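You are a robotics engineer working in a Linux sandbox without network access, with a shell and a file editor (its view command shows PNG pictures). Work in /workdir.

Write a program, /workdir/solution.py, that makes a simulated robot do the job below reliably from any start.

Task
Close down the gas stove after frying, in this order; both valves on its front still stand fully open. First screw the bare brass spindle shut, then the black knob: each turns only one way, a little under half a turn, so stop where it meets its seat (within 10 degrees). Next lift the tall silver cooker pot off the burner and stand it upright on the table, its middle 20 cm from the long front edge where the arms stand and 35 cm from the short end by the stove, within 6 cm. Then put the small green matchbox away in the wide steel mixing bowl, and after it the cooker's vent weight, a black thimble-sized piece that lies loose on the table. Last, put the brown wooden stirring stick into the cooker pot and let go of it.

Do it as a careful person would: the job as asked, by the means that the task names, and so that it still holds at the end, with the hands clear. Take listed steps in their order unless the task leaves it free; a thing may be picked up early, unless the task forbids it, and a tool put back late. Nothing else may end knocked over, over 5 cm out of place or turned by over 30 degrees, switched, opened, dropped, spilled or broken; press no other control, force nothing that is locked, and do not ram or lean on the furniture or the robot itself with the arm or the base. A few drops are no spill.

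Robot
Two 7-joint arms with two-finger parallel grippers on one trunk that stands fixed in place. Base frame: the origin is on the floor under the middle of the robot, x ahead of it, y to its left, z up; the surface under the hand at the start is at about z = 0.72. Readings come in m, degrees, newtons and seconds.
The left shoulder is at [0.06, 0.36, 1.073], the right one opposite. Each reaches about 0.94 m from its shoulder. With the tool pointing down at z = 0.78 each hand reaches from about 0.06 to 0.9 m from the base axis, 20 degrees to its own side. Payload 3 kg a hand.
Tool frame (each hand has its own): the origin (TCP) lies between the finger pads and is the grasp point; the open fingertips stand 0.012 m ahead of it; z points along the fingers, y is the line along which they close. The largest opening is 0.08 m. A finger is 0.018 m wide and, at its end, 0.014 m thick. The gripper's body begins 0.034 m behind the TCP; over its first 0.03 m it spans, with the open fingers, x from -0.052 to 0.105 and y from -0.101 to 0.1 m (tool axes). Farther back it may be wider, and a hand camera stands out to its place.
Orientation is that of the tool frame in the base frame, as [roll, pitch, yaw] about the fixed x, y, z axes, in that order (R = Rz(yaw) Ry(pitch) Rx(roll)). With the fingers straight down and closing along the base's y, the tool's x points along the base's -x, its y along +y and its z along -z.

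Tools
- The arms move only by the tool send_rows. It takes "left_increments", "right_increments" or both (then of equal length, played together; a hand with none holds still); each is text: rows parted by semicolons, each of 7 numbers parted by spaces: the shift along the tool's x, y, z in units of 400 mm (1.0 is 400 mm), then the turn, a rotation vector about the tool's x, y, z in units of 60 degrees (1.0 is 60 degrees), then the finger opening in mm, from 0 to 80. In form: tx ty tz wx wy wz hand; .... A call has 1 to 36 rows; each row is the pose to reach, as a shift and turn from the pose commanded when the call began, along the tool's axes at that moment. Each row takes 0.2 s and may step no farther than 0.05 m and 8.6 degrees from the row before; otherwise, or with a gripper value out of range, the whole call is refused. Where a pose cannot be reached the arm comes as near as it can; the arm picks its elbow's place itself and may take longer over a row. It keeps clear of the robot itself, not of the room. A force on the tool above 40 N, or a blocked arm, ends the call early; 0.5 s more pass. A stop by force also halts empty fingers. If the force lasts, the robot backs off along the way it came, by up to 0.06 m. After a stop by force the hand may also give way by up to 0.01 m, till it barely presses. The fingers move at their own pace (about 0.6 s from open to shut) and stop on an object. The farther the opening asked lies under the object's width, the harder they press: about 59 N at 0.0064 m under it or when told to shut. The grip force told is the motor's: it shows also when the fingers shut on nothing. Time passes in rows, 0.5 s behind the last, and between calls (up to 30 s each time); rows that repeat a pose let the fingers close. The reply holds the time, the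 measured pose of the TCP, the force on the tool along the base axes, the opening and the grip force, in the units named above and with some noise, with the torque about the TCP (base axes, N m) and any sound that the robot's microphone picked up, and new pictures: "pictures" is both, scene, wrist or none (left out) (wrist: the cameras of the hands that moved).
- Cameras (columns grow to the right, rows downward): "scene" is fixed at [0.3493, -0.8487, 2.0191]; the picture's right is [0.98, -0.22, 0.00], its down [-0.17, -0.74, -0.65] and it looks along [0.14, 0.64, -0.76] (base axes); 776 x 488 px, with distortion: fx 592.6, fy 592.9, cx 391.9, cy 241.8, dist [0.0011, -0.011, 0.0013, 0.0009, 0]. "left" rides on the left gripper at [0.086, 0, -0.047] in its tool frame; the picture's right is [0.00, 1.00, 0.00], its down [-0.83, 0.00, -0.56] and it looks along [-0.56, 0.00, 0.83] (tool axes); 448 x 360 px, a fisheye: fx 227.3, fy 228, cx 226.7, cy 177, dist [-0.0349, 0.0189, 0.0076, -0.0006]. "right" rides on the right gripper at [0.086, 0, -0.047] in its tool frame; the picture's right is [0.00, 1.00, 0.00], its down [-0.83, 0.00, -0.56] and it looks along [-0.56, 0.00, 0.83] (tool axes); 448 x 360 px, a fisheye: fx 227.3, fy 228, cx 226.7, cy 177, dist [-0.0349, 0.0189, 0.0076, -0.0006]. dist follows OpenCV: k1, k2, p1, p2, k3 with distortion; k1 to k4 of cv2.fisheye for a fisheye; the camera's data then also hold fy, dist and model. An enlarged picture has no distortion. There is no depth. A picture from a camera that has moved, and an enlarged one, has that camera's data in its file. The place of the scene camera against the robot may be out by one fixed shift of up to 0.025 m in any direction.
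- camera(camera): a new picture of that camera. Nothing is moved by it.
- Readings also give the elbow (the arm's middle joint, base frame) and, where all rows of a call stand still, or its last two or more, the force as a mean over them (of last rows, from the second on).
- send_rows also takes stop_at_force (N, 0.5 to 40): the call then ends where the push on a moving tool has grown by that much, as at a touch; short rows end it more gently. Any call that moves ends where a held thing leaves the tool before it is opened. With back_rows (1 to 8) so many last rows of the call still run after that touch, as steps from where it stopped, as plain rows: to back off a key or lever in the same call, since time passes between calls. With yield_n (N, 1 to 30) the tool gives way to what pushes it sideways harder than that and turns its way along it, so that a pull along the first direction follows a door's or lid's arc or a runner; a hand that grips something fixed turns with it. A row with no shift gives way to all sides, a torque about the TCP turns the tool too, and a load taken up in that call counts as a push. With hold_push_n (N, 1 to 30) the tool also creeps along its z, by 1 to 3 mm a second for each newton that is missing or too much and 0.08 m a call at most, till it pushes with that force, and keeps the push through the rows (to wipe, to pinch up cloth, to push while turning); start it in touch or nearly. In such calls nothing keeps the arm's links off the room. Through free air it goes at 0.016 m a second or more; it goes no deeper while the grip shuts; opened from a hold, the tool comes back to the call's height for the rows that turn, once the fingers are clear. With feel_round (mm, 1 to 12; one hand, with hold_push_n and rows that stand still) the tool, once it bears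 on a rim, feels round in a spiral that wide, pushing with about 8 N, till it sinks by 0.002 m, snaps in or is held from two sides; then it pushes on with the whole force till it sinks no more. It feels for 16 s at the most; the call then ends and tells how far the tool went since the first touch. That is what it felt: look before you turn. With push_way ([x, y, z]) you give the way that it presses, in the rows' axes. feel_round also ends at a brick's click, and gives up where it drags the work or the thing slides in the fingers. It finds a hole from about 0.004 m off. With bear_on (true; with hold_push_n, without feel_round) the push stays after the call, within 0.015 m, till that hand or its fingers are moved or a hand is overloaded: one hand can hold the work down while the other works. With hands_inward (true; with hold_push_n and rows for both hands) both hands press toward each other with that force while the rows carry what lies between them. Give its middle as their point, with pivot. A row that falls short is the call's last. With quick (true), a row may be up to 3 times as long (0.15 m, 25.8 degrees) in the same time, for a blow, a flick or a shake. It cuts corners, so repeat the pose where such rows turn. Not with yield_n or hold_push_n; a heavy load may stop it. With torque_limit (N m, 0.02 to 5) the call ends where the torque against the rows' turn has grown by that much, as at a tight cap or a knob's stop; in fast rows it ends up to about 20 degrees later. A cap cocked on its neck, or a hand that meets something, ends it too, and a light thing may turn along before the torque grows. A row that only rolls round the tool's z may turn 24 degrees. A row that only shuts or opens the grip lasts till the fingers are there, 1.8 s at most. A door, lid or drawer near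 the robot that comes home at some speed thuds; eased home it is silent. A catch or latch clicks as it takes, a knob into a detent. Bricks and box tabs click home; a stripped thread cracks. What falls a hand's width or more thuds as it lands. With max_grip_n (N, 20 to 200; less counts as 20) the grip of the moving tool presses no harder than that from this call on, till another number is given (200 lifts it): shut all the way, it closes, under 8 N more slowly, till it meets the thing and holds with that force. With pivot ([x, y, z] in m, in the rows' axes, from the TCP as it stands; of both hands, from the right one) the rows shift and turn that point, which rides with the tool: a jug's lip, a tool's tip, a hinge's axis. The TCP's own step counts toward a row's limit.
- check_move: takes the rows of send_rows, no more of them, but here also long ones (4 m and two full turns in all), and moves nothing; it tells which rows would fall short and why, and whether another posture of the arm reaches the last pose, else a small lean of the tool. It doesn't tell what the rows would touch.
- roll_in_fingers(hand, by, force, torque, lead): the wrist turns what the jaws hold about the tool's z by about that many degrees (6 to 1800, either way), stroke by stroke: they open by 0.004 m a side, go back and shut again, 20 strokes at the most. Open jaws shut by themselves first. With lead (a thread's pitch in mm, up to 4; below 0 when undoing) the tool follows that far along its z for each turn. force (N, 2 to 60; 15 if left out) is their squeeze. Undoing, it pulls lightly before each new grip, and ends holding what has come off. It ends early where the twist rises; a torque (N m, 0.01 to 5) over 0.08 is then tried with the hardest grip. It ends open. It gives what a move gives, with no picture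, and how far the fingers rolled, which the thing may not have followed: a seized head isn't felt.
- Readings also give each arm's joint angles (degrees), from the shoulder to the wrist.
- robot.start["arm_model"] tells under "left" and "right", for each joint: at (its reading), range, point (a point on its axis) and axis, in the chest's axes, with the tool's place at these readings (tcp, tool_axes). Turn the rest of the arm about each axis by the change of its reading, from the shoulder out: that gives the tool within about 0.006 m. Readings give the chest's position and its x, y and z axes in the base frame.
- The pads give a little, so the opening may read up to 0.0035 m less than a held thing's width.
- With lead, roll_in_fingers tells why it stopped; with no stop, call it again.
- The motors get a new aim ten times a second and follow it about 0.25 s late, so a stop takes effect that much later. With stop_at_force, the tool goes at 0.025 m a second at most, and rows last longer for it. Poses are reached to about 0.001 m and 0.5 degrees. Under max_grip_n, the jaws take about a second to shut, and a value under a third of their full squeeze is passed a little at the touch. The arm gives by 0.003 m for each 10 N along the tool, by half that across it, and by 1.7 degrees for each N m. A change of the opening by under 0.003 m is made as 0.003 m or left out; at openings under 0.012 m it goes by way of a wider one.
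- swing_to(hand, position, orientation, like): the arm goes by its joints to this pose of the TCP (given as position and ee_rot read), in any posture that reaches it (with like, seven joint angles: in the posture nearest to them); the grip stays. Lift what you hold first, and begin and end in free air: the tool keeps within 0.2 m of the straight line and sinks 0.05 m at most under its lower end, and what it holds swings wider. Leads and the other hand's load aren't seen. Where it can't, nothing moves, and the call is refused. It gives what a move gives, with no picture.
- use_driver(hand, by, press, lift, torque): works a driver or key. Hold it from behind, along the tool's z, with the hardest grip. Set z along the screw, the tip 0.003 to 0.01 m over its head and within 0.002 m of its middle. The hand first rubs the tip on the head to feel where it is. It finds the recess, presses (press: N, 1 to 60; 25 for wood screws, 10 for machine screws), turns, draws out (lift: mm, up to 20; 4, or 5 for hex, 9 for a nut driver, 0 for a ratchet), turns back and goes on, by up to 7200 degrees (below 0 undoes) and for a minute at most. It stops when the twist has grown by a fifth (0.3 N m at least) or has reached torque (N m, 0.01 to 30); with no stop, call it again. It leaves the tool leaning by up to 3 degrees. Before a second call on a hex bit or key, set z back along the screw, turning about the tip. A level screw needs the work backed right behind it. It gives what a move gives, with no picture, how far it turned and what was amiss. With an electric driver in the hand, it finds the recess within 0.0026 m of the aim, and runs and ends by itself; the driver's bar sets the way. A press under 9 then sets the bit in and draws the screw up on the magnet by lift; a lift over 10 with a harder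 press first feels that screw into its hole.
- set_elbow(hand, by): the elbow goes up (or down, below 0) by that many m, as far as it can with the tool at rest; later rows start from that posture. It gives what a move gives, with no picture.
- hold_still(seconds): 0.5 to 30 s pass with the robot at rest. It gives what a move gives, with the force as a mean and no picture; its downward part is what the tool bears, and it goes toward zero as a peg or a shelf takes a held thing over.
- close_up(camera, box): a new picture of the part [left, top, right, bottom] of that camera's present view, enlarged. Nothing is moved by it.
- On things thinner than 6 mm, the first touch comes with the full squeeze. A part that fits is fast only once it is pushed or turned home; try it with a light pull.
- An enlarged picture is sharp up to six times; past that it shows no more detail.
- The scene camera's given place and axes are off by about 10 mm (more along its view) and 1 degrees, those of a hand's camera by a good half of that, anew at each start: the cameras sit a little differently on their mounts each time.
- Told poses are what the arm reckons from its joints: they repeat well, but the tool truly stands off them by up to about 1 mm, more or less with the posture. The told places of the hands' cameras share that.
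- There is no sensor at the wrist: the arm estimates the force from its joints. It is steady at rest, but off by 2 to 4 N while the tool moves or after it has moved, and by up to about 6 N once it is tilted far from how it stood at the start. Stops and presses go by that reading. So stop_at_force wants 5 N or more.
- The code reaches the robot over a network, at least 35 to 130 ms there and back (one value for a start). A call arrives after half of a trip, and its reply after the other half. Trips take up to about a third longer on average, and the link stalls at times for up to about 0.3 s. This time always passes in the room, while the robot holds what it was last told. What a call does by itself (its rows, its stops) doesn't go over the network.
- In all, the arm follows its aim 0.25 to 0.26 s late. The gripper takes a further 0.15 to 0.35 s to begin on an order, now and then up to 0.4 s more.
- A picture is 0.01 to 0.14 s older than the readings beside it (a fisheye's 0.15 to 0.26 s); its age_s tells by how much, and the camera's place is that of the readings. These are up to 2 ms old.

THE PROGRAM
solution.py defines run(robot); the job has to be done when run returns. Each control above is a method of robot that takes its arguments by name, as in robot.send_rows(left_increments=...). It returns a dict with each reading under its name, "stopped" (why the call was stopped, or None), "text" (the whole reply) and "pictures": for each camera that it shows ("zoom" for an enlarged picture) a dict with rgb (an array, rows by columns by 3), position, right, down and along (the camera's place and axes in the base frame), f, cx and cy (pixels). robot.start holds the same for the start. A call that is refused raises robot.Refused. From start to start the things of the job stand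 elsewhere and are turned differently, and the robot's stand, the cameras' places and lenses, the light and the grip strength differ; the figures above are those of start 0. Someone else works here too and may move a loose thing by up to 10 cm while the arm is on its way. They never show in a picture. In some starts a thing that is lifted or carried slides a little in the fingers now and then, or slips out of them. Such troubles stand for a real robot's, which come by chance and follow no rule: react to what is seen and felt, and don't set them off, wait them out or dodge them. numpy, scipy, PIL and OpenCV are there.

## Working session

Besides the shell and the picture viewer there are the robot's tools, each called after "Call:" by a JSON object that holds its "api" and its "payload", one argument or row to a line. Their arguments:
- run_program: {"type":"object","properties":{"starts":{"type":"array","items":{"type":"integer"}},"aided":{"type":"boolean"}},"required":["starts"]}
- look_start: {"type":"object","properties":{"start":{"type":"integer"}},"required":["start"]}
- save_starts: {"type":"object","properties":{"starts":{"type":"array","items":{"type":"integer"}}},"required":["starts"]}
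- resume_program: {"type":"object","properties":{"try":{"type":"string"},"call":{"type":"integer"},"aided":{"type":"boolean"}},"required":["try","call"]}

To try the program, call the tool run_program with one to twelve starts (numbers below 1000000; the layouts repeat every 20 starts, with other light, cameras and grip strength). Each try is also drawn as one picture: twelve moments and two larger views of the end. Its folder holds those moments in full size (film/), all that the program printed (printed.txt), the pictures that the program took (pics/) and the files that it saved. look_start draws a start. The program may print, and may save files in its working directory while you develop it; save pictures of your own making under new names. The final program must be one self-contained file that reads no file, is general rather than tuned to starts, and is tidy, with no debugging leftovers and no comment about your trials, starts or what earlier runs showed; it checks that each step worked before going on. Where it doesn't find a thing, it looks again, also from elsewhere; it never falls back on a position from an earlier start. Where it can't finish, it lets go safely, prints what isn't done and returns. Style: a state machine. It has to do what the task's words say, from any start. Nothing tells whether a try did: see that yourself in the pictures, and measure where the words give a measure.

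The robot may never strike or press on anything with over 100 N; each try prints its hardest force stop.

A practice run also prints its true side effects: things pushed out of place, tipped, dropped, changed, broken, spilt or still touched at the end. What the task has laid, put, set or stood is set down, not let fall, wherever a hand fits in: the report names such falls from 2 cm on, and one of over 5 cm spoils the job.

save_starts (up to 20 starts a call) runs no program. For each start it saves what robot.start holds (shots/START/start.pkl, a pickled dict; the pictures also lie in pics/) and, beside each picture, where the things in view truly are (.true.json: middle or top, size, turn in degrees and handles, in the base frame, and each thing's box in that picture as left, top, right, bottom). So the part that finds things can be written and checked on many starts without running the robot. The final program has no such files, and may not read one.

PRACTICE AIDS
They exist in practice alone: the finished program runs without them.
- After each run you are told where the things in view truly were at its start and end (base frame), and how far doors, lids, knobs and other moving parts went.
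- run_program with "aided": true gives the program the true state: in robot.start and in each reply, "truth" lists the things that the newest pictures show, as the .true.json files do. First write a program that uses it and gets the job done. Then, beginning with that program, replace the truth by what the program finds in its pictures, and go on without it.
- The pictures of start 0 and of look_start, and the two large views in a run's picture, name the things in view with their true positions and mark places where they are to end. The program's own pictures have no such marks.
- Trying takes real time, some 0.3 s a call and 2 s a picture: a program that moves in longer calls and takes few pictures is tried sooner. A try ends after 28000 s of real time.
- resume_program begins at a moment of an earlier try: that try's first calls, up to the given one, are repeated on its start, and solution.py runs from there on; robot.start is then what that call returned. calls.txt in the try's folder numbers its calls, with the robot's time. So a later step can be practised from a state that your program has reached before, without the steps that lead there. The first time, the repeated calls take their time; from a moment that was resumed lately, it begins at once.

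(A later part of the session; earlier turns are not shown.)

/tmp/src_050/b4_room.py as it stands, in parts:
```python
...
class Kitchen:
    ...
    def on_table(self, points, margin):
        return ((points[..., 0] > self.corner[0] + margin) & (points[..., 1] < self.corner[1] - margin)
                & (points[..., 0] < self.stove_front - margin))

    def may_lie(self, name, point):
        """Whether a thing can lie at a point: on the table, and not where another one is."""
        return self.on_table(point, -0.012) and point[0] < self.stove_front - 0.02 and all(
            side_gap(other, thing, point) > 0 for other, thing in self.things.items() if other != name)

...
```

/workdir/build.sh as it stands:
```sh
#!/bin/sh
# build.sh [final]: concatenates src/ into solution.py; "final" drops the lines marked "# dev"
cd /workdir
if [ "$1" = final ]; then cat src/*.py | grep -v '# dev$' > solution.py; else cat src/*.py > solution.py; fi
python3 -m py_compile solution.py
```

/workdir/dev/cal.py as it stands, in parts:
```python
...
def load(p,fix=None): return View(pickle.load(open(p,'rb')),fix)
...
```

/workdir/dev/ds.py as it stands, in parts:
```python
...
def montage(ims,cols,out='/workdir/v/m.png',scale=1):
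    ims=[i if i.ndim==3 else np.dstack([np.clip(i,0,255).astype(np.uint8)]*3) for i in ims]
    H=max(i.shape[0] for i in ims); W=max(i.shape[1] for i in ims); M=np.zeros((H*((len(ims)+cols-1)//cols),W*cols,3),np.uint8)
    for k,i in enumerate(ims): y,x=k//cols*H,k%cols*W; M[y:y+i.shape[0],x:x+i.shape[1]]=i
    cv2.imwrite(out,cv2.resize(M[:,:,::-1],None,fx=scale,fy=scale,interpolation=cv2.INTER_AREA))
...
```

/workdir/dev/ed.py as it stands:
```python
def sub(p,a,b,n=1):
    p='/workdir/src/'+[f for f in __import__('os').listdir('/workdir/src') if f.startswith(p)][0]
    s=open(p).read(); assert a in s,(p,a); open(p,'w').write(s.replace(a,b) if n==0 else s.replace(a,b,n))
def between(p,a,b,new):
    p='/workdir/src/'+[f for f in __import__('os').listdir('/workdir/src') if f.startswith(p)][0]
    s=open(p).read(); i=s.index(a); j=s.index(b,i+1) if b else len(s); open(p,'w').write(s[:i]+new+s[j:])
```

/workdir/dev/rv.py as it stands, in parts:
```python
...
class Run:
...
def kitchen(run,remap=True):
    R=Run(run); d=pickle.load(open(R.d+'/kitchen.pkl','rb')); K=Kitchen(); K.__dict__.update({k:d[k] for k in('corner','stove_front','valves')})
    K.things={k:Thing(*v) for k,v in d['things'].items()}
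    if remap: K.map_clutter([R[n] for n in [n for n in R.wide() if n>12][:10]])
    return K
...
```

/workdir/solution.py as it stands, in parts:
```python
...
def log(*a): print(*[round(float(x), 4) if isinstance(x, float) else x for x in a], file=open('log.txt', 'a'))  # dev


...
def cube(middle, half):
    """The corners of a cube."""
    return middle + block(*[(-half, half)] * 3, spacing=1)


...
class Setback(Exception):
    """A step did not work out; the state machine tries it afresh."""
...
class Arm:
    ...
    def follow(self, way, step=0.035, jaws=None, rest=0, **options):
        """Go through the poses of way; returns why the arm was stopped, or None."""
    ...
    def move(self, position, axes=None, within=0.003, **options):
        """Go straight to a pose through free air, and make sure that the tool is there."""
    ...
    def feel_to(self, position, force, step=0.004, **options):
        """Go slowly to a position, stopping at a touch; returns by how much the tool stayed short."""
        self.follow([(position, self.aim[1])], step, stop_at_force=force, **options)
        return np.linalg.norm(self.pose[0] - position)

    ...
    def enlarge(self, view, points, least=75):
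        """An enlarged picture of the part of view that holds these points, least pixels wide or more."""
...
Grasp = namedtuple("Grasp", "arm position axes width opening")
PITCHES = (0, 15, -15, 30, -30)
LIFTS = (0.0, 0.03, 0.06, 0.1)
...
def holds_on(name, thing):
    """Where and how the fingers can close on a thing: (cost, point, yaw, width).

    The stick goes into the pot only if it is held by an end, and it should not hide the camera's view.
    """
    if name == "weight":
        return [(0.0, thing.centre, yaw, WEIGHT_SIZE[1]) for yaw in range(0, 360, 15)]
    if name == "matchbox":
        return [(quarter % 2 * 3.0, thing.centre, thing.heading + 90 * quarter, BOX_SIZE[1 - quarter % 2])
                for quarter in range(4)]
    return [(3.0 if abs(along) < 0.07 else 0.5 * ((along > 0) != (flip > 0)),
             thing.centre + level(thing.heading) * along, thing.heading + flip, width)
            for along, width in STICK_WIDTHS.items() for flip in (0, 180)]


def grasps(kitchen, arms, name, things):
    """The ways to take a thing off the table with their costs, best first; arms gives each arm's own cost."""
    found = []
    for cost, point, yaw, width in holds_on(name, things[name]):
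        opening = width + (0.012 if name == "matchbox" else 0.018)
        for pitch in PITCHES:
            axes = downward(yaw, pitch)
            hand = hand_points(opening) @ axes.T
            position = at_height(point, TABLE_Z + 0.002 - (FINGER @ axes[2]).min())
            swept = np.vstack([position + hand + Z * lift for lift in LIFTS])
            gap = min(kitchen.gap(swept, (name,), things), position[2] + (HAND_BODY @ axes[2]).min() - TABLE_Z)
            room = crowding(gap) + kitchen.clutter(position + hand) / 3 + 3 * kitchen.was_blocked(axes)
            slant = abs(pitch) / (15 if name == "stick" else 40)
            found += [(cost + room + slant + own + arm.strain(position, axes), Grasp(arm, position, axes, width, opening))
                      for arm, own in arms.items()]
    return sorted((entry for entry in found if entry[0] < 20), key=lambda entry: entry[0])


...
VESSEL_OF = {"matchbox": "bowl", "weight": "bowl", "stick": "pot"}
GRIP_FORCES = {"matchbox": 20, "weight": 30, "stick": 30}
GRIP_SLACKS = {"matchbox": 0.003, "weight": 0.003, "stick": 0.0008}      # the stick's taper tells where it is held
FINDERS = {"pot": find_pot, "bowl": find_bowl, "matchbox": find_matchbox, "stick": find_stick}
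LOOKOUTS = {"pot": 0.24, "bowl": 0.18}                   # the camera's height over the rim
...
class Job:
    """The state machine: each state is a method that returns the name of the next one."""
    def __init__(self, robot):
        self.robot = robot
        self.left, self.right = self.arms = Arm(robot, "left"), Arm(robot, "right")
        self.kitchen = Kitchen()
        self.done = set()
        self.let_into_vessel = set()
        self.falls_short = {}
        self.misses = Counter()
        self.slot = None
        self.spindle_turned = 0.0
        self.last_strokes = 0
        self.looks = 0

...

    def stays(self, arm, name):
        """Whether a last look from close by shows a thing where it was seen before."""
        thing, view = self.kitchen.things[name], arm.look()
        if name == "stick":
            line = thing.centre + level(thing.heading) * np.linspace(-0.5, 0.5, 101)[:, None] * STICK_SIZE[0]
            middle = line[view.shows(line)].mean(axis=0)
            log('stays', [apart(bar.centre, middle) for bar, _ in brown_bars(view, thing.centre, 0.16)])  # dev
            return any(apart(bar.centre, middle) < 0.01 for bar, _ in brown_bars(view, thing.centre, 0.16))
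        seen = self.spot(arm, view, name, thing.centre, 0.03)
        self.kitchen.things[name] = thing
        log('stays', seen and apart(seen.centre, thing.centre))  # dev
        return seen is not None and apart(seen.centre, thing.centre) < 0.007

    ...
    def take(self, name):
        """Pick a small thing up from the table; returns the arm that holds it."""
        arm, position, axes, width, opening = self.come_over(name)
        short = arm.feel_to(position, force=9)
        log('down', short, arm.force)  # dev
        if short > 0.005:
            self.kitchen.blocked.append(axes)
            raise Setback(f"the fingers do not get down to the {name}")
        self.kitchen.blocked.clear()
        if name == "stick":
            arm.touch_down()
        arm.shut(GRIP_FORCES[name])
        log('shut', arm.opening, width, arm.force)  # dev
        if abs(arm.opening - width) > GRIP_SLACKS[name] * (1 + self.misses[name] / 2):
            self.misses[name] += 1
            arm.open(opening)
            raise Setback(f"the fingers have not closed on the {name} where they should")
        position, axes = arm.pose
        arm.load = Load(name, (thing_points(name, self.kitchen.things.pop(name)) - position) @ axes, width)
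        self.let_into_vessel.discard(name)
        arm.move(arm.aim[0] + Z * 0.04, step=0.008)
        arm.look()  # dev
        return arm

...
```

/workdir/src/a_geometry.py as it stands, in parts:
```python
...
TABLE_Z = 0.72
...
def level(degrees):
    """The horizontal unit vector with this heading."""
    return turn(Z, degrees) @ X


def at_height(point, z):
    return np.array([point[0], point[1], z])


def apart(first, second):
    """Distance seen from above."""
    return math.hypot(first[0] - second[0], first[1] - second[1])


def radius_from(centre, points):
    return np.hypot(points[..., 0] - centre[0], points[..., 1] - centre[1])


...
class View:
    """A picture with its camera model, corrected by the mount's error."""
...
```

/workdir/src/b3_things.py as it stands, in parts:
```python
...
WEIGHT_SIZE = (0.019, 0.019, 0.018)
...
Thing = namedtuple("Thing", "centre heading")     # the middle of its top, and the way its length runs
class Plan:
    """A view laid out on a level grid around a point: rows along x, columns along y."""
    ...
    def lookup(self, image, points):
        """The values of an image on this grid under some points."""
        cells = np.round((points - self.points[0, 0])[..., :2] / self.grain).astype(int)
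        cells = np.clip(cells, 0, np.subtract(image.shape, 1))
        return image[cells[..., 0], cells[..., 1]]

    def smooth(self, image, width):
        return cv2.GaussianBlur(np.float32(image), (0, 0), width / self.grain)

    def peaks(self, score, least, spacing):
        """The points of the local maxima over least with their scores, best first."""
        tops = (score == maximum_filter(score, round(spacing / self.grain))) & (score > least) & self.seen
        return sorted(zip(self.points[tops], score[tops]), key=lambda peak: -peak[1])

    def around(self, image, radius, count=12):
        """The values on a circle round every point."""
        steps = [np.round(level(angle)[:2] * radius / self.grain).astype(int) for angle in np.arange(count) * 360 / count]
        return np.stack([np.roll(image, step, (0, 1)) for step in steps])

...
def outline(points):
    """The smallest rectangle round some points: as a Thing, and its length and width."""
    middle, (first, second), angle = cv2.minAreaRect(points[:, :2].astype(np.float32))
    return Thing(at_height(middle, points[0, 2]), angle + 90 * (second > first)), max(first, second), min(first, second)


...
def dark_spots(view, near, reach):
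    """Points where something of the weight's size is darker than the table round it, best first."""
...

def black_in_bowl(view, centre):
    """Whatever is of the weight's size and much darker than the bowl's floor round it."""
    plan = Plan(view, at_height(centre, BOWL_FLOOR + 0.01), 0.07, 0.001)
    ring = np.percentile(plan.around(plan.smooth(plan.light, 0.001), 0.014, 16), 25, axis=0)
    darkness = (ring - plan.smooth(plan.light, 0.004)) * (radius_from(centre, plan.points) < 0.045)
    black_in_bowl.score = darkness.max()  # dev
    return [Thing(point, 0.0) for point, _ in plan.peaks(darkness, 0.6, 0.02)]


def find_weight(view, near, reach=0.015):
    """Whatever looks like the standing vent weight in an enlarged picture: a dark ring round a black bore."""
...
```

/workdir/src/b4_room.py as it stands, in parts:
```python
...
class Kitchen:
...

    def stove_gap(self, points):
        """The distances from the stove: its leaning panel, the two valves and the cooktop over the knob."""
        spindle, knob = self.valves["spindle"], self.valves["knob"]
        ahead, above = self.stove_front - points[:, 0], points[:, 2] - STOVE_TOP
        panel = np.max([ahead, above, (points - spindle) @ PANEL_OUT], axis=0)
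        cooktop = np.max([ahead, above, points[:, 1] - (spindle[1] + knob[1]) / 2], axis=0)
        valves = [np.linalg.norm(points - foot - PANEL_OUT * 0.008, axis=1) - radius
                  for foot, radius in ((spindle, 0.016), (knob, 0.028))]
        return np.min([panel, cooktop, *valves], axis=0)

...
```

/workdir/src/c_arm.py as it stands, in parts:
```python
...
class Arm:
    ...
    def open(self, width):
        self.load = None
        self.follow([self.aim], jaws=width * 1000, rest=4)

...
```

Call:
{"api": "run_program", "payload": {
  "starts": [101,4,2],
  "aided": true
}}

```text
start 101: the program ran to its end; ended at 158 s after 91 calls; force stops 0; side effects: cooker weight was dropped, not set down; cooker vent weight was let fall 9 cm into its place; picture: runs/051_start101/film.png
truly, at the start (base frame, m): brass gas spindle middle [0.661, 0.272, 0.795], turned to 160.0 degrees (shut 0.0, open 160.0); black gas knob middle [0.661, -0.092, 0.795], turned to 160.0 degrees (shut 0.0, open 160.0); pressure cooker pot middle [0.833, 0.253, 0.913], turned -90.0 degrees; cooking table top [0.535, -0.316, 0.72], turned -90.0 degrees; matchbox middle [0.572, 0.228, 0.727], turned -42.0 degrees; steel mixing bowl middle [0.332, -0.146, 0.751], turned 29.0 degrees; cooker vent weight middle [0.407, -0.288, 0.729], turned 47.0 degrees; wooden stirring stick middle [0.248, 0.229, 0.724], turned -34.0 degrees; blue jar lid middle [0.598, -0.189, 0.838], turned -90.0 degrees; power key middle [0.694, -0.147, 0.898], slid to -0.0 (shut 0.0, open 0.002)
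truly, at the end (base frame, m): 
truly, parts that move: brass gas spindle turns from 0 (shut) to 160 (open) degrees: 160 at the start, 160 to 160 on the way, 160 at the end; black gas knob turns from 0 (shut) to 160 (open) degrees: 160 at the start, 160 to 160 on the way, 160 at the end; power key slides from 0 (shut) to 2 (open) mm: -0 at the start, -0 to -0 on the way, -0 at the end; plus key slides from 0 (shut) to 2 (open) mm: -0 at the start, -0 to -0 on the way, -0 at the end; minus key slides from 0 (shut) to 2 (open) mm: -0 at the start, -0 to -0 on the way, -0 at the end; matchbox tray slides from 0 (shut) to 36 (open) mm: 0 at the start, 0 to 0 on the way, 0 at the end

start 4: the program ran to its end; ended at 292 s after 175 calls; force stops 0; side effects: matchbox was dropped, not set down; cooker weight was dropped, not set down; matchbox was let fall 9 cm into its place; cooker vent weight was let fall 9 cm into its place; picture: runs/051_start4/film.png
truly, at the start (base frame, m): black gas knob middle [0.711, -0.092, 0.795], turned to 160.0 degrees (shut 0.0, open 160.0); pressure cooker pot middle [0.883, 0.253, 0.913], turned -90.0 degrees; cooking table top [0.585, -0.316, 0.72], turned -90.0 degrees; matchbox middle [0.622, 0.228, 0.727], turned -42.0 degrees; steel mixing bowl middle [0.374, -0.16, 0.751], turned 131.0 degrees; cooker vent weight middle [0.479, -0.481, 0.729], turned -130.0 degrees; wooden stirring stick middle [0.377, 0.35, 0.724], turned 49.0 degrees; blue jar lid middle [0.648, -0.189, 0.838], turned -90.0 degrees; egg middle [0.873, -0.102, 0.927], turned 169.0 degrees; egg middle [0.88, -0.048, 0.927], turned 22.0 degrees; egg middle [0.925, -0.106, 0.927], turned -178.0 degrees
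truly, at the end (base frame, m): black gas knob middle [0.711, -0.092, 0.795], turned to 160.0 degrees (shut 0.0, open 160.0); pressure cooker pot middle [0.883, 0.253, 0.913], turned -90.0 degrees; cooking table top [0.585, -0.316, 0.72], turned -90.0 degrees; matchbox middle [0.617, 0.223, 0.729], turned -21.0 degrees; steel mixing bowl middle [0.374, -0.16, 0.751], turned 131.0 degrees; cooker vent weight middle [0.541, -0.579, 0.729], turned 113.0 degrees; wooden stirring stick middle [0.377, 0.35, 0.724], turned 49.0 degrees; matchbox tray middle [0.618, 0.223, 0.727], slid to 0.0 (shut 0.0, open 0.036)
truly, parts that move: black gas knob turns from 0 (shut) to 160 (open) degrees: 160 at the start, 160 to 160 on the way, 160 at the end; brass gas spindle turns from 0 (shut) to 160 (open) degrees: 160 at the start, 160 to 160 on the way, 160 at the end; power key slides from 0 (shut) to 2 (open) mm: -0 at the start, -0 to -0 on the way, -0 at the end; plus key slides from 0 (shut) to 2 (open) mm: -0 at the start, -0 to -0 on the way, -0 at the end; minus key slides from 0 (shut) to 2 (open) mm: -0 at the start, -0 to -0 on the way, -0 at the end; matchbox tray slides from 0 (shut) to 36 (open) mm: 0 at the start, 0 to 0 on the way, 0 at the end

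start 2: the program ran to its end; ended at 295 s after 176 calls; force stops 0; side effects: matchbox was dropped, not set down; cooker weight was dropped, not set down; matchbox was let fall 10 cm into its place; cooker vent weight was let fall 10 cm into its place; picture: runs/051_start2/film.png
truly, at the start (base frame, m): brass gas spindle middle [0.661, 0.322, 0.795], turned to 160.0 degrees (shut 0.0, open 160.0); black gas knob middle [0.661, -0.042, 0.795], turned to 160.0 degrees (shut 0.0, open 160.0); pressure cooker pot middle [0.833, 0.303, 0.913], turned -90.0 degrees; cooking table top [0.535, -0.266, 0.72], turned -90.0 degrees; matchbox middle [0.572, 0.278, 0.727], turned -42.0 degrees; steel mixing bowl middle [0.266, -0.156, 0.751], turned -77.0 degrees; cooker vent weight middle [0.352, -0.298, 0.729], turned 17.0 degrees; wooden stirring stick middle [0.353, 0.25, 0.724], turned -8.0 degrees; power key middle [0.694, -0.097, 0.898], slid to -0.0 (shut 0.0, open 0.002); plus key middle [0.703, -0.057, 0.9], slid to -0.0 (shut 0.0, open 0.002); blue jar lid middle [0.598, -0.139, 0.838], turned -90.0 degrees; minus key middle [0.709, 0.033, 0.9], slid to -0.0 (shut 0.0, open 0.002); egg middle [0.824, -0.052, 0.927], turned 169.0 degrees
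truly, at the end (base frame, m): brass gas spindle middle [0.661, 0.322, 0.795], turned to 160.0 degrees (shut 0.0, open 160.0); black gas knob middle [0.661, -0.042, 0.795], turned to 160.0 degrees (shut 0.0, open 160.0); pressure cooker pot middle [0.833, 0.303, 0.913], turned -90.0 degrees; cooking table top [0.535, -0.266, 0.72], turned -90.0 degrees; matchbox middle [0.571, 0.276, 0.728], turned -41.0 degrees; steel mixing bowl middle [0.26, -0.207, 0.751], turned -78.0 degrees; cooker vent weight middle [0.516, 0.113, 0.729], turned -115.0 degrees; wooden stirring stick middle [0.353, 0.25, 0.724], turned -8.0 degrees; minus key middle [0.709, 0.033, 0.9], slid to -0.0 (shut 0.0, open 0.002); matchbox tray middle [0.571, 0.276, 0.726], slid to 0.0 (shut 0.0, open 0.036); spent match middle [0.569, 0.18, 0.721], turned -67.0 degrees; bunched plastic bag middle [0.59, 0.359, 0.732]; onion peel middle [0.576, 0.355, 0.722], turned -5.0 degrees; dry peel flake middle [0.607, 0.248, 0.721], turned -10.0 degrees; dry peel flake middle [0.606, 0.218, 0.721], turned -60.0 degrees
truly, parts that move: brass gas spindle turns from 0 (shut) to 160 (open) degrees: 160 at the start, 160 to 160 on the way, 160 at the end; black gas knob turns from 0 (shut) to 160 (open) degrees: 160 at the start, 160 to 160 on the way, 160 at the end; power key slides from 0 (shut) to 2 (open) mm: -0 at the start, -0 to -0 on the way, -0 at the end; plus key slides from 0 (shut) to 2 (open) mm: -0 at the start, -0 to -0 on the way, -0 at the end; minus key slides from 0 (shut) to 2 (open) mm: -0 at the start, -0 to -0 on the way, -0 at the end; matchbox tray slides from 0 (shut) to 36 (open) mm: 0 at the start, 0 to 0 on the way, 0 at the end
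```

```bash
cd /workdir && for s in 101 4 2; do echo == $s; grep -h "DROPPED\|SETBACK\|^truth None" runs/051_start$s/log.txt | sed "s/{'name'[^[]*//; s/'size'[^]]*]//; s/'foot.*//" | cut -c1-120; done; python3 - <<'E'
exec(open('dev/rv.py').read())
ims=[]
for s in (101,4,2):
    for name,t,vs in pickle.load(open(f'runs/051_start{s}/drops.pkl','rb')):
        if name=='weight': ims+= [cv2.resize(vs[1]['rgb'],(160,160)),cv2.resize(vs[3]['rgb'],(160,160))]
montage(ims,8)
E
```

```text
== 101
DROPPED weight 0.0182 [0.402, -0.284, 0.729], , 'yaw': 46.0, 'tilt': 0, 
DROPPED weight 0.0185 [0.431, -0.281, 0.729], , 'yaw': 138.0, 'tilt': 180, 
DROPPED weight 0.0179 None
truth None
== 4
DROPPED weight 0.0184 [0.485, -0.483, 0.729], , 'yaw': -122.0, 'tilt': 0, 
DROPPED weight 0.018 [0.485, -0.483, 0.729], , 'yaw': -122.0, 'tilt': 0, 
DROPPED weight 0.018 [0.53, -0.594, 0.729], , 'yaw': -161.0, 'tilt': 93, 
DROPPED weight 0.0 [0.53, -0.594, 0.729], , 'yaw': -161.0, 'tilt': 93, 
DROPPED weight 0.017 [0.541, -0.579, 0.729], , 'yaw': 113.0, 'tilt': 90, 
DROPPED weight 0.0 [0.541, -0.579, 0.729], , 'yaw': 113.0, 'tilt': 90, 
DROPPED matchbox 0.0357 [0.621, 0.228, 0.728], , 'yaw': -41.0, 'tilt': 1, 
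DROPPED matchbox 0.0357 [0.617, 0.223, 0.729], , 'yaw': -21.0, 'tilt': 4, 
== 2
DROPPED weight 0.0168 [0.49, -0.216, 0.729], , 'yaw': -19.0, 'tilt': 90, 
DROPPED weight 0.0176 [0.443, 0.049, 0.729], , 'yaw': 9.0, 'tilt': 93, 
DROPPED weight 0.0177 [0.545, 0.098, 0.729], , 'yaw': -161.0, 'tilt': 0, 
DROPPED weight 0.0176 [0.544, 0.1, 0.729], , 'yaw': -161.0, 'tilt': 0, 
DROPPED weight 0.0182 [0.538, 0.099, 0.729], , 'yaw': -161.0, 'tilt': 0, 
DROPPED weight 0.0176 [0.516, 0.113, 0.729], , 'yaw': -115.0, 'tilt': 93, 
DROPPED matchbox 0.0357 [0.571, 0.276, 0.728], , 'yaw': -42.0, 'tilt': 0, 
DROPPED matchbox 0.0357 [0.571, 0.276, 0.728], , 'yaw': -41.0, 'tilt': 1, 
```

View /workdir/v/m.png

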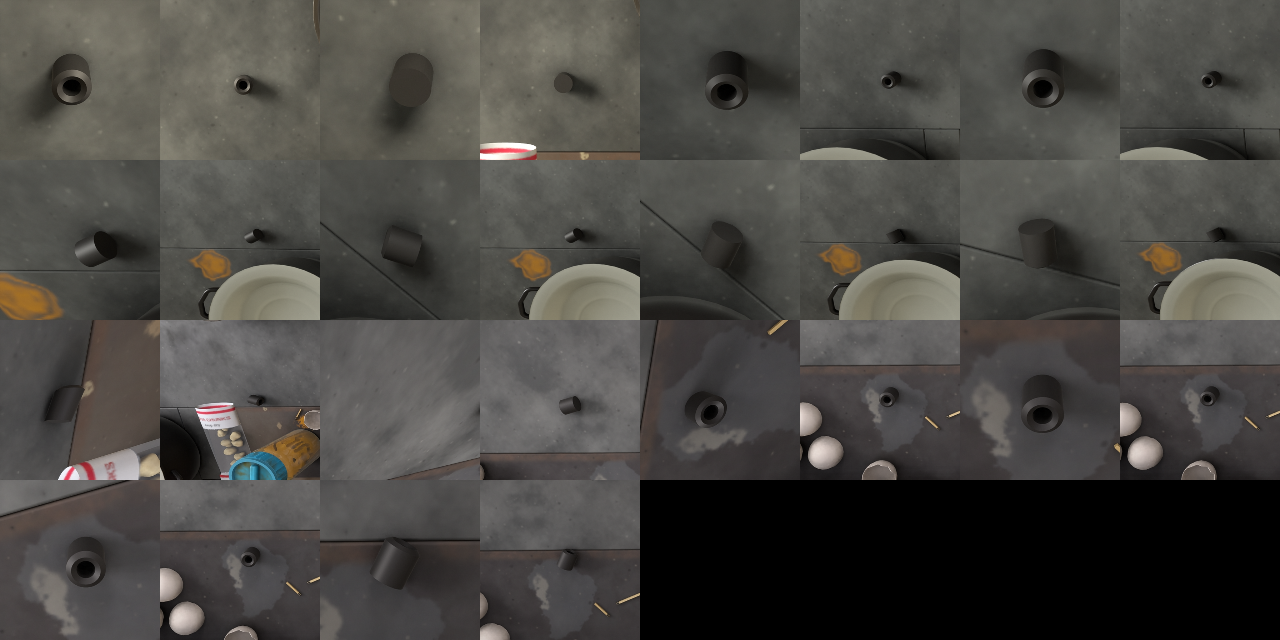

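```bash
cd /workdir && cat > dev/t_tumble.py <<'E'
exec(open('dev/rv.py').read())
def V(d): v=View.__new__(View); v.__dict__.update(d); return v
for s in (101,4,2):
    K=kitchen(f'051_start{s}',False); K.things.pop('weight')
    for name,t,vs in pickle.load(open(f'runs/051_start{s}/drops.pkl','rb')):
        if name!='weight': continue
        c=np.array(t['centre']); v=V(vs[2]); y=v.position[1]
        sp=[(p,sc) for p,sc in dark_spots(v,np.array([K.corner[0]+.22,y,TABLE_Z]),(0.27,0.42)) if K.may_lie('weight',p)]
        print(s,t['tilt'],c[:2],[(('*' if apart(p,c)<.012 else '')+f'{sc:.2f}') for p,sc in sp[:7]], [np.round((p-c)[:2]*1000) for p,sc in sp if apart(p,c)<.012])
E
python3 dev/t_tumble.py
```

```text
101 0 [ 0.402 -0.284] ['0.10', '0.08', '*0.05', '0.04', '0.03', '0.03', '0.03'] [array([-0.,  1.])]
101 180 [ 0.431 -0.281] ['0.08', '0.08', '0.08', '0.05', '0.04', '0.03', '0.02'] []
4 0 [ 0.485 -0.483] ['*0.22', '0.11', '0.04', '0.04', '0.02', '0.02', '0.02'] [array([-3.,  9.])]
4 0 [ 0.485 -0.483] ['*0.33', '0.11', '0.04', '0.04', '0.02', '0.02', '0.02'] [array([-5.,  8.])]
4 93 [ 0.53  -0.594] ['*0.20', '0.09', '0.05', '0.04', '0.02', '0.02', '0.02'] [array([-3., 10.])]
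4 93 [ 0.53  -0.594] ['*0.16', '0.16', '0.08', '0.05', '0.02', '0.02', '0.02'] [array([-2.,  9.])]
4 90 [ 0.541 -0.579] ['0.14', '*0.09', '0.09', '0.02', '0.02', '0.02', '0.02'] [array([ 1., 11.])]
4 90 [ 0.541 -0.579] ['0.22', '0.16', '0.09', '0.02', '0.02', '0.02', '0.02'] []
2 90 [ 0.49  -0.216] ['0.12', '0.08', '0.07', '0.07', '0.07', '0.06', '0.05'] []
2 93 [0.443 0.049] ['*0.36', '0.12', '0.09', '0.09', '0.08', '0.07', '0.06'] [array([0., 7.])]
2 0 [0.545 0.098] ['*0.41', '0.24', '0.15', '0.12', '0.08', '0.07', '0.06'] [array([0., 3.])]
2 0 [0.544 0.1  ] ['*0.53', '0.12', '0.10', '0.08', '0.06', '0.06', '0.06'] [array([-0.,  3.])]
2 0 [0.538 0.099] ['*0.32', '0.13', '0.08', '0.08', '0.07', '0.07', '0.07'] [array([-1.,  3.])]
2 93 [0.516 0.113] ['0.14', '0.13', '0.12', '0.08', '0.07', '0.06', '0.05'] [array([ 1., 11.])]
```

```bash
cd /workdir && cat > dev/t_tumble2.py <<'E'
exec(open('dev/rv.py').read())
def V(d): v=View.__new__(View); v.__dict__.update(d); return v
ims=[]
for s,i in ((101,1),(4,5),(2,0),(2,5)):
    K=kitchen(f'051_start{s}',True); K.things.pop('weight')
    name,t,vs=pickle.load(open(f'runs/051_start{s}/drops.pkl','rb'))[i]
    c=np.array(t['centre']); v=V(vs[2]); y=v.position[1]
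    mid=np.array([K.corner[0]+.22,y,TABLE_Z])
    sp=[(p,sc) for p,sc in dark_spots(v,mid,(0.27,0.42)) if K.may_lie('weight',p)]
    P=Plan(v,at_height(mid,.73),(.27,.42),.0013); im=np.ascontiguousarray(np.clip(P.rgb*90,0,255).astype(np.uint8))
    def px(p): q=((p-P.points[0,0])/P.grain)[:2]; return int(q[1]),int(q[0])
    for k,(p,sc) in enumerate(sp[:8]): cv2.circle(im,px(p),16,(255,255,0) if K.floor.lookup(K.heights,p)<.015 else (255,0,0),1)
    cv2.circle(im,px(c),20,(0,255,0),1); ims.append(im)
montage(ims,2)
E
python3 dev/t_tumble2.py
```

```text
(no output)
```

View /workdir/v/m.png

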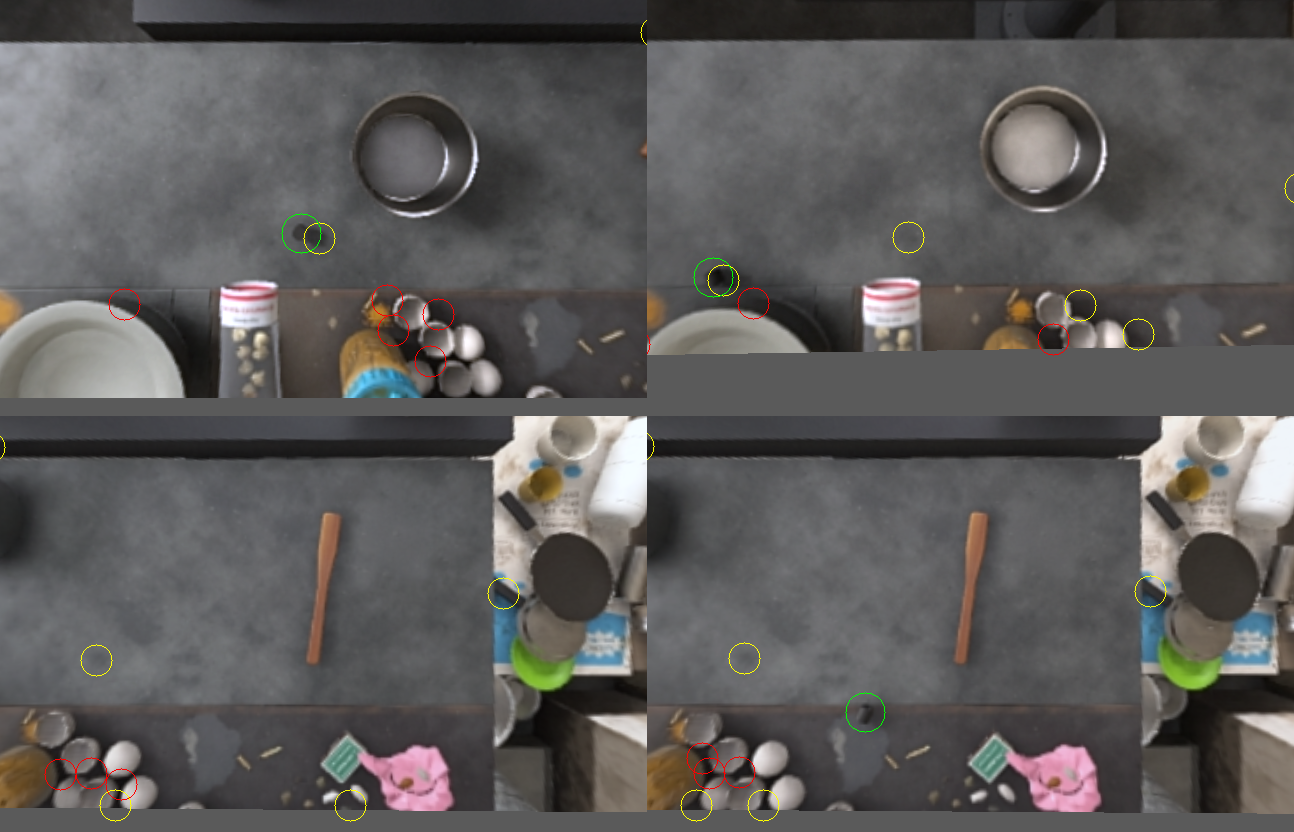

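```bash
cd /workdir && cat > dev/t_tumble3.py <<'E'
exec(open('dev/rv.py').read())
def V(d): v=View.__new__(View); v.__dict__.update(d); return v
def lumps(view,near,reach=0.02,least=0.0):
    plan = Plan(view, at_height(near, TABLE_Z + WEIGHT_SIZE[2] / 2), np.add(reach, 0.025), 0.0005)
    light = plan.smooth(plan.light, 0.0005)
    rings = np.stack([plan.around(light, radius, 16) for radius in np.arange(0.007, 0.0165, 0.001)])
    edges = np.sort((rings[2:] - rings[:-2]).max(axis=0),axis=0)
    outer=np.sort(rings[-1],axis=0); inner=plan.smooth(light,0.004)
    dark=outer[8]-inner
    score=plan.smooth(np.clip(edges[2:12],0,0.3).mean(axis=0)*(dark>0.15)*(outer[12]<0.35)*(radius_from(near,plan.points)<reach),0.0015)
    return plan.peaks(score,least,0.02)
if __name__=='__main__':
  for s in (101,4,2):
    for name,t,vs in pickle.load(open(f'runs/051_start{s}/drops.pkl','rb')):
        if name!='weight': continue
        c=np.array(t['centre'])
        print(s,t['tilt'],[[(round(float(sc),2),np.round((p-c)[:2]*1000).tolist()) for p,sc in lumps(V(vs[k]),c+[.005,-.005,0])[:2]] for k in (0,1,3)])
  neg=[];ims=[]
  for run in '050_start0 050_start101 050_start18 050_start2 050_start3 050_start4 050_start7 050_start9 049_start105 049_start11'.split():
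    R=Run(run); K=kitchen(run,False); w=K.things['weight'].centre; out=[]
    for n in R.f:
        if 'zoom' in R.f[n] and n>12:
            v=R[n]
            if v.position[2]<1.1: continue
            ray=v.ray(np.array(v.gray.shape[::-1])/2); p=v.position+ray*(.73-v.position[2])/ray[2]
            l=lumps(v,p); sc=round(float(l[0][1]),2) if l else 0
            if apart(p,w)<.03: out.append(f'*{sc}')
            elif sc>.08: out.append(str(sc)); ims.append((sc,cv2.resize(v.rgb,(160,160))))
    print(run,out)
  ims.sort(key=lambda e:-e[0]); print([s for s,_ in ims[:16]])
  if ims: montage([i for _,i in ims[:16]],8)
E
python3 dev/t_tumble3.py
```

```text
101 0 [[(0.29, [3.0, -1.0])], [(0.3, [3.0, -1.0])], [(0.29, [2.0, 1.0])]]
101 180 [[(0.26, [1.0, -2.0])], [(0.26, [0.0, -2.0])], [(0.27, [0.0, -0.0])]]
4 0 [[(0.26, [-4.0, 2.0])], [(0.26, [7.0, 1.0]), (0.26, [-3.0, 2.0])], [(0.3, [-1.0, 4.0])]]
4 0 [[(0.26, [-3.0, 3.0])], [(0.26, [-2.0, 4.0])], [(0.3, [-2.0, 5.0])]]
4 93 [[(0.28, [-4.0, 7.0])], [(0.29, [-4.0, 8.0])], [(0.29, [-2.0, 9.0])]]
4 93 [[(0.17, [-2.0, -4.0])], [(0.18, [12.0, 10.0]), (0.16, [-2.0, -5.0])], [(0.29, [-1.0, 9.0])]]
4 90 [[(0.18, [-1.0, -0.0]), (0.18, [1.0, 12.0])], [(0.18, [-2.0, -1.0])], [(0.29, [2.0, 8.0])]]
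4 90 [[(0.21, [-0.0, 11.0])], [(0.21, [0.0, 11.0])], [(0.28, [-1.0, 8.0])]]
2 90 [[(0.24, [-2.0, 3.0])], [(0.28, [-0.0, 3.0])], [(0.3, [2.0, 9.0])]]
2 93 [[], [], [(0.3, [2.0, 0.0])]]
2 0 [[(0.29, [-1.0, 3.0])], [(0.29, [0.0, 2.0])], [(0.3, [2.0, 2.0])]]
2 0 [[(0.27, [-0.0, 1.0])], [(0.28, [9.0, 1.0])], [(0.3, [1.0, 2.0])]]
2 0 [[(0.29, [1.0, 2.0])], [(0.27, [6.0, 0.0])], [(0.3, [0.0, 3.0])]]
2 93 [[(0.15, [0.0, 5.0]), (0.06, [-6.0, -14.0])], [(0.19, [2.0, 5.0]), (0.16, [-4.0, -14.0])], [(0.24, [4.0, 4.0]), (0.04, [-4.0, -21.0])]]
050_start0 ['0.27', '0.12', '0.13', '0.1', '*0.27', '0.25', '0.24', '0.16', '0.11', '0.27', '*0.24']
050_start101 ['0.27', '0.22', '0.22', '0.21', '0.1', '0.18', '0.17', '0.12', '*0.29', '0.19', '0.09', '0.26', '0.17', '0.21', '0.2', '0.28', '0.15', '0.1', '0.19', '*0.29']
050_start18 ['0.27', '0.19', '0.18', '0.23', '0.27', '*0.3', '0.16', '0.23', '0.2', '0.23', '*0.3']
050_start2 ['0.21', '0.15', '0.1', '0.12', '0.18', '0.13', '*0.26', '0.22', '0.15', '0.13', '0.22', '0.26', '*0.26']
050_start3 ['0.23', '0.2', '0.21', '0.19', '*0.3', '0.15', '0.15', '0.12', '0.14', '0.09', '*0.3']
050_start4 ['0.21', '0.26', '0.15', '0.13', '0.13', '*0.3', '0.16', '0.1', '0.19', '0.14', '0.14', '0.15', '0.27', '*0.3']
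050_start7 ['0.16', '0.17', '0.09', '0.16', '0.27', '*0.3', '0.14', '0.12', '0.12', '0.17', '*0.3']
050_start9 ['0.22', '0.11', '0.14', '*0.3', '0.25', '0.2', '0.21', '0.15', '0.27', '*0.3']
049_start105 ['0.14', '0.13', '0.13', '0.23', '0.13', '0.13', '0.16']
049_start11 ['0.27', '0.22', '0.13', '*0.22', '0.26', '0.17', '0.29', '*0.22']
[0.29, 0.28, 0.27, 0.27, 0.27, 0.27, 0.27, 0.27, 0.27, 0.27, 0.27, 0.26, 0.26, 0.26, 0.26, 0.25]
```

View /workdir/v/m.png

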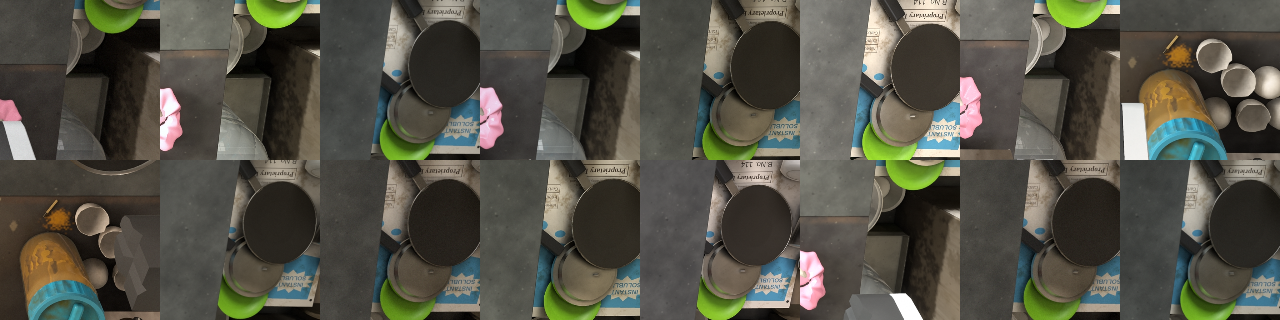

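```bash
cd /workdir && cat > dev/t_tumble4.py <<'E'
exec(open('dev/rv.py').read())
def V(d): v=View.__new__(View); v.__dict__.update(d); return v
def lumps(view,near,reach=0.02,cap=.12,lo=.008,hi=.0135,sm=.002):
    plan = Plan(view, at_height(near, TABLE_Z + WEIGHT_SIZE[2] / 2), np.add(reach, 0.025), 0.0004)
    light = plan.smooth(plan.light, 0.0004)
    slope=np.hypot(*np.gradient(light))*2
    edges=np.max([plan.around(slope,radius,24) for radius in np.arange(lo,hi,0.0008)],axis=0)
    outer=np.sort(plan.around(light,.018,16),axis=0); inner=plan.smooth(light,0.004)
    score=plan.smooth(np.minimum(edges,cap).mean(axis=0)/cap*(outer[10]-inner>0.1)*(radius_from(near,plan.points)<reach),sm)
    return plan.peaks(score,0.1,0.02)
D=[(s,t,vs) for s in (101,4,2) for name,t,vs in pickle.load(open(f'runs/051_start{s}/drops.pkl','rb')) if name=='weight']
for kw in (dict(),dict(cap=.06),dict(lo=.0085,hi=.012),dict(lo=.0085,hi=.012,cap=.06)):
  print(kw)
  for k in (1,3):
    out=[]
    for s,t,vs in D:
        c=np.array(t['centre']); l=lumps(V(vs[k]),c+[.005,-.005,0],**kw)
        out.append(f'{l[0][1]:.2f}:{(l[0][0]-c)[0]*1000:.0f},{(l[0][0]-c)[1]*1000:.0f}' if l else '-')
    print(' ',k,' '.join(out))
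  rng=np.random.default_rng(0); out=[]
  for s,t,vs in D:
    for k,off in ((1,.03),(3,.045)):
        c=np.array(t['centre']); l=lumps(V(vs[k]),c+level(rng.uniform(0,360))*(off+.01),**kw); out.append(round(float(l[0][1]),2) if l else 0)
  print('  neg',sorted(out)[::-1][:12])
E
python3 dev/t_tumble4.py
```

```text
{}
  1 0.96:1,3 0.78:2,2 0.95:4,1 0.93:2,1 0.94:-3,6 0.92:-1,-0 0.79:4,2 0.79:2,-0 0.88:2,1 - 0.96:4,-1 0.95:6,0 0.94:4,-0 0.89:0,1
  3 0.94:1,-0 0.93:0,-1 0.98:-2,4 0.97:-2,5 0.97:-2,7 0.97:-1,7 0.92:2,8 0.91:-1,8 0.97:3,8 0.92:3,-4 0.96:1,2 0.96:-0,2 0.96:-0,3 0.93:4,1
  neg [0.53, 0.5, 0.47, 0.43, 0.41, 0.4, 0.4, 0.38, 0.28, 0.25, 0.21, 0.2]
{'cap': 0.06}
  1 0.99:2,3 0.92:2,3 0.98:2,1 0.98:1,1 0.98:-4,6 0.99:-1,-0 0.93:4,2 0.94:2,1 0.96:2,1 - 0.99:-2,2 0.98:6,-0 0.99:2,0 0.99:-2,0
  3 0.97:1,-0 0.96:0,-1 0.99:-1,4 0.99:-2,5 0.99:-1,7 0.99:-1,7 1.00:3,8 1.00:-0,7 1.00:2,8 0.99:1,5 0.99:1,3 0.99:0,3 0.99:-0,4 1.00:2,3
  neg [0.71, 0.65, 0.63, 0.6, 0.54, 0.54, 0.51, 0.51, 0.46, 0.38, 0.36, 0.35]
{'lo': 0.0085, 'hi': 0.012}
  1 0.93:1,4 0.67:2,3 0.91:4,1 0.89:2,1 0.88:-3,6 0.86:-1,-0 0.72:4,2 0.71:-5,-1 0.81:2,1 - 0.92:4,-1 0.90:6,1 0.89:4,-0 0.84:-1,1
  3 0.90:1,-0 0.84:0,-1 0.95:-2,4 0.94:-2,5 0.94:-2,7 0.93:-1,7 0.89:2,8 0.89:-1,8 0.95:2,8 0.86:3,-4 0.92:1,2 0.92:-0,2 0.92:-1,4 0.89:4,1
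  neg [0.47, 0.47, 0.43, 0.39, 0.38, 0.36, 0.35, 0.34, 0.25, 0.23, 0.2, 0.17]
{'lo': 0.0085, 'hi': 0.012, 'cap': 0.06}
  1 0.97:2,3 0.84:2,3 0.97:2,1 0.96:1,1 0.96:-4,6 0.98:-1,-0 0.88:4,1 0.90:-0,10 0.93:2,1 - 0.97:4,-1 0.95:6,0 0.96:3,-0 0.98:-2,0
  3 0.95:1,-0 0.90:1,-1 0.98:-1,4 0.98:-2,6 0.98:-2,7 0.98:-1,7 1.00:3,8 0.99:-1,7 1.00:3,8 0.98:1,5 0.98:1,3 0.98:-0,3 0.98:-0,4 0.99:2,3
  neg [0.68, 0.62, 0.57, 0.55, 0.49, 0.49, 0.48, 0.47, 0.41, 0.37, 0.32, 0.32]
```

```bash
cd /workdir && python3 - <<'E'
exec(open('dev/ed.py').read())
sub('b3','''def black_in_bowl(''','''def faint_spots(view, near, reach):
    """Like dark_spots, but for an open table top, where a shadow beside the weight does no harm."""
    plan = Plan(view, at_height(near, TABLE_Z + 0.01), np.add(reach, 0.03), max(0.001, np.max(reach) / 300))
    ring = np.percentile(plan.around(plan.smooth(plan.light, 0.002), 0.024, 16), 30, axis=0)
    return plan.peaks(np.minimum(ring, 0.2) - plan.smooth(plan.light, 0.005), 0.06, 0.03)


def black_in_bowl(''')
s=open('src/b3_things.py').read().rstrip('\n')+'''


def find_fallen_weight(view, near, reach=0.02):
    """Whatever looks like the weight on its side or its head in an enlarged picture: dark, with a sharp outline."""
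    plan = Plan(view, at_height(near, TABLE_Z + WEIGHT_SIZE[2] / 2), reach + 0.025, 0.0004)
    light, close = plan.smooth(plan.light, 0.0004), radius_from(near, plan.points) < reach
    slope = np.minimum(np.hypot(*np.gradient(light)) / 0.06, 1)
    edges = np.max([plan.around(slope, radius, 24) for radius in np.arange(0.008, 0.0135, 0.0008)], axis=0)
    dark = np.percentile(plan.around(light, 0.018, 16), 65, axis=0) - plan.smooth(light, 0.004) > 0.1
    score = plan.smooth(edges.mean(axis=0) * (dark & close), 0.002)
    find_weight.score = ('fallen', [round(float(s), 2) for p, s in plan.peaks(score, 0.2, 0.02)[:3]])  # dev
    return [Thing(point, 0.0) for point, _ in plan.peaks(score, 0.68, 0.02)]


'''
open('src/b3_things.py','w').write(s)
sub('b4','''    def stove_gap(''','''    def is_open(self, point):
        """Whether a point is on the table top, and off the other things there."""
        return self.on_table(point, 0.008) and self.floor.lookup(self.spare, point) > 0.008

    def stove_gap(''')
E
cat > dev/t_tumble.py <<'E'
exec(open('dev/rv.py').read())
def V(d): v=View.__new__(View); v.__dict__.update(d); return v
for s in (101,4,2):
    K=kitchen(f'051_start{s}',True); K.things.pop('weight')
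    for name,t,vs in pickle.load(open(f'runs/051_start{s}/drops.pkl','rb')):
        if name!='weight': continue
        c=np.array(t['centre']); v=V(vs[2]); y=v.position[1]
        sp=[(p,sc) for p,sc in faint_spots(v,np.array([K.corner[0]+.22,y,TABLE_Z]),(0.27,0.42)) if K.may_lie('weight',p) and K.is_open(p)]
        s2=[(p,sc) for p,sc in faint_spots(V(vs[0]),c,.12) if K.may_lie('weight',p) and K.is_open(p)]
        f=lambda sp:' '.join((f'*{apart(p,c)*1000:.0f}:' if apart(p,c)<.025 else '')+f'{sc:.2f}' for p,sc in sp[:7])
        print(s,t['tilt'],c[:2],K.is_open(c),f(sp),'|',f(s2))
E
python3 dev/t_tumble.py
```

```text
101 0 [ 0.402 -0.284] True *2:0.62 0.41 0.17 0.16 0.12 0.12 0.11 | *3:0.96 0.24 0.10 0.09 0.08 0.07 0.07
101 180 [ 0.431 -0.281] True *15:0.48 0.40 0.18 0.18 0.12 0.11 0.11 | *2:0.48 0.16 0.14 0.09 0.08 0.07 0.07
4 0 [ 0.485 -0.483] True *8:0.93 0.45 0.24 0.21 0.15 0.14 0.14 | *2:0.98 0.15 0.06
4 0 [ 0.485 -0.483] True *8:1.03 0.24 0.20 0.16 0.16 0.14 0.12 | *1:1.01 0.15
4 93 [ 0.53  -0.594] True *9:0.94 0.22 0.20 0.16 0.14 0.13 0.11 | 0.10 0.07
4 93 [ 0.53  -0.594] True *9:1.00 0.23 0.22 0.15 0.14 0.13 0.13 | *14:0.46 0.09 0.07 0.06
4 90 [ 0.541 -0.579] True *8:0.97 0.23 0.19 0.16 0.14 0.13 0.13 | *9:0.55 0.08 0.08 0.07 0.06 0.06
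4 90 [ 0.541 -0.579] True *8:1.00 0.20 0.16 0.15 0.14 0.13 0.12 | *9:0.64 0.09
2 90 [ 0.49  -0.216] True 0.25 0.23 0.18 0.18 0.17 0.16 0.15 | *9:0.61 0.41 0.16 0.15 0.07 0.07
2 93 [0.443 0.049] True *8:0.73 0.24 0.23 0.22 0.19 0.18 0.17 | 0.38 0.35 0.35 0.15 0.09 0.06
2 0 [0.545 0.098] True *4:0.67 0.23 0.23 0.22 0.22 0.18 0.18 | *2:0.96 0.55 0.09 0.08 0.08 0.07 0.07
2 0 [0.544 0.1  ] True *2:0.72 0.23 0.22 0.21 0.21 0.19 0.17 | *4:0.91 0.21 0.08 0.08 0.08 0.07 0.06
2 0 [0.538 0.099] True *2:0.62 0.23 0.22 0.21 0.20 0.17 0.16 | *2:0.97 0.20 0.16 0.09 0.06
2 93 [0.516 0.113] True *6:0.54 0.23 0.23 0.22 0.19 0.18 0.16 | *8:0.41 0.34 0.15 0.10 0.09 0.08 0.06
```

```bash
cd /workdir && python3 - <<'E'
exec(open('dev/ed.py').read())
sub('b3','plan.smooth(plan.light, 0.005), 0.06, 0.03)','plan.smooth(plan.light, 0.005), 0.22, 0.03)')
sub('b3','return [Thing(point, 0.0) for point, _ in plan.peaks(score, 0.68, 0.02)]','return [Thing(point + Z * WEIGHT_SIZE[2] / 2, 0.0) for point, _ in plan.peaks(score, 0.68, 0.02)]')
sub('d_','''PITCHES = (0, 15''','''Grip = namedtuple("Grip", "play slack force")    # how much wider it opens, how much its width may be off, newtons
GRIPS = {"matchbox": Grip(0.012, 0.003, 20), "weight": Grip(0.024, 0.008, 30), "stick": Grip(0.018, 0.0008, 30)}
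PITCHES = (0, 15''')
sub('d_','opening = width + (0.012 if name == "matchbox" else 0.018)','opening = width + GRIPS[name].play')
between('e_','GRIP_FORCES =','FINDERS =','')
sub('e_','GRIP_FORCES[name]','GRIPS[name].force')
sub('e_','GRIP_SLACKS[name]','GRIPS[name].slack')
sub('e_','''        self.misses = Counter()
''','''        self.touched = set()
        self.misses = Counter()
''')
sub('e_','''        if name == "weight":
            spots = [point for point, _ in dark_spots(view, near, reach) if kitchen.may_lie(name, point)]
            found = (weight for point in spots[:8] for weight in find_weight(arm.enlarge(view, cube(point, 0.025)), point))
        else:
            found = FINDERS[name](view, near, reach)
''','''        found = self.weights_in(arm, view, near, reach) if name == "weight" else FINDERS[name](view, near, reach)
''')
sub('e_','''    def stays(self''','''    def weights_in(self, arm, view, near, reach):
        """Whatever proves to be the weight when it is enlarged; once touched, it may have fallen over."""
        kitchen = self.kitchen
        if "weight" in self.touched:
            for point in [point for point, _ in faint_spots(view, near, reach)
                          if kitchen.may_lie("weight", point) and kitchen.is_open(point)][:4]:
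                close = arm.enlarge(view, cube(point, 0.03))
                yield from find_weight(close, point) or find_fallen_weight(close, point)
        for point in [point for point, _ in dark_spots(view, near, reach) if kitchen.may_lie("weight", point)][:8]:
            yield from find_weight(arm.enlarge(view, cube(point, 0.025)), point)

    def stays(self''')
sub('e_','''        short = arm.feel_to(position, force=9)
        log('down\'''','''        self.touched.add(name)
        short = arm.feel_to(position, force=9)
        log('down\'''')
E
./build.sh && cat >> solution.py <<'E'


_take = Job.take
def take(self, name):
    arm = _take(self, name)
    self.drops[name] += 1
    if self.drops[name] <= {'weight': 2, 'stick': 1, 'matchbox': 1}[name]:
        arm.move(arm.aim[0] + Z * .04, step=.025)
        arm.follow([(arm.aim[0] + Z * .05, arm.aim[1])], step=.02, jaws=arm.opening * 1000 + 6, rest=5)
        arm.follow([arm.aim], jaws=0, rest=5)
        raise Setback('TEST DROP')
    return arm
Job.take = take
Job.drops = Counter()
Job.spindle = lambda self: "make_room"
E
```

```text
(no output)
```

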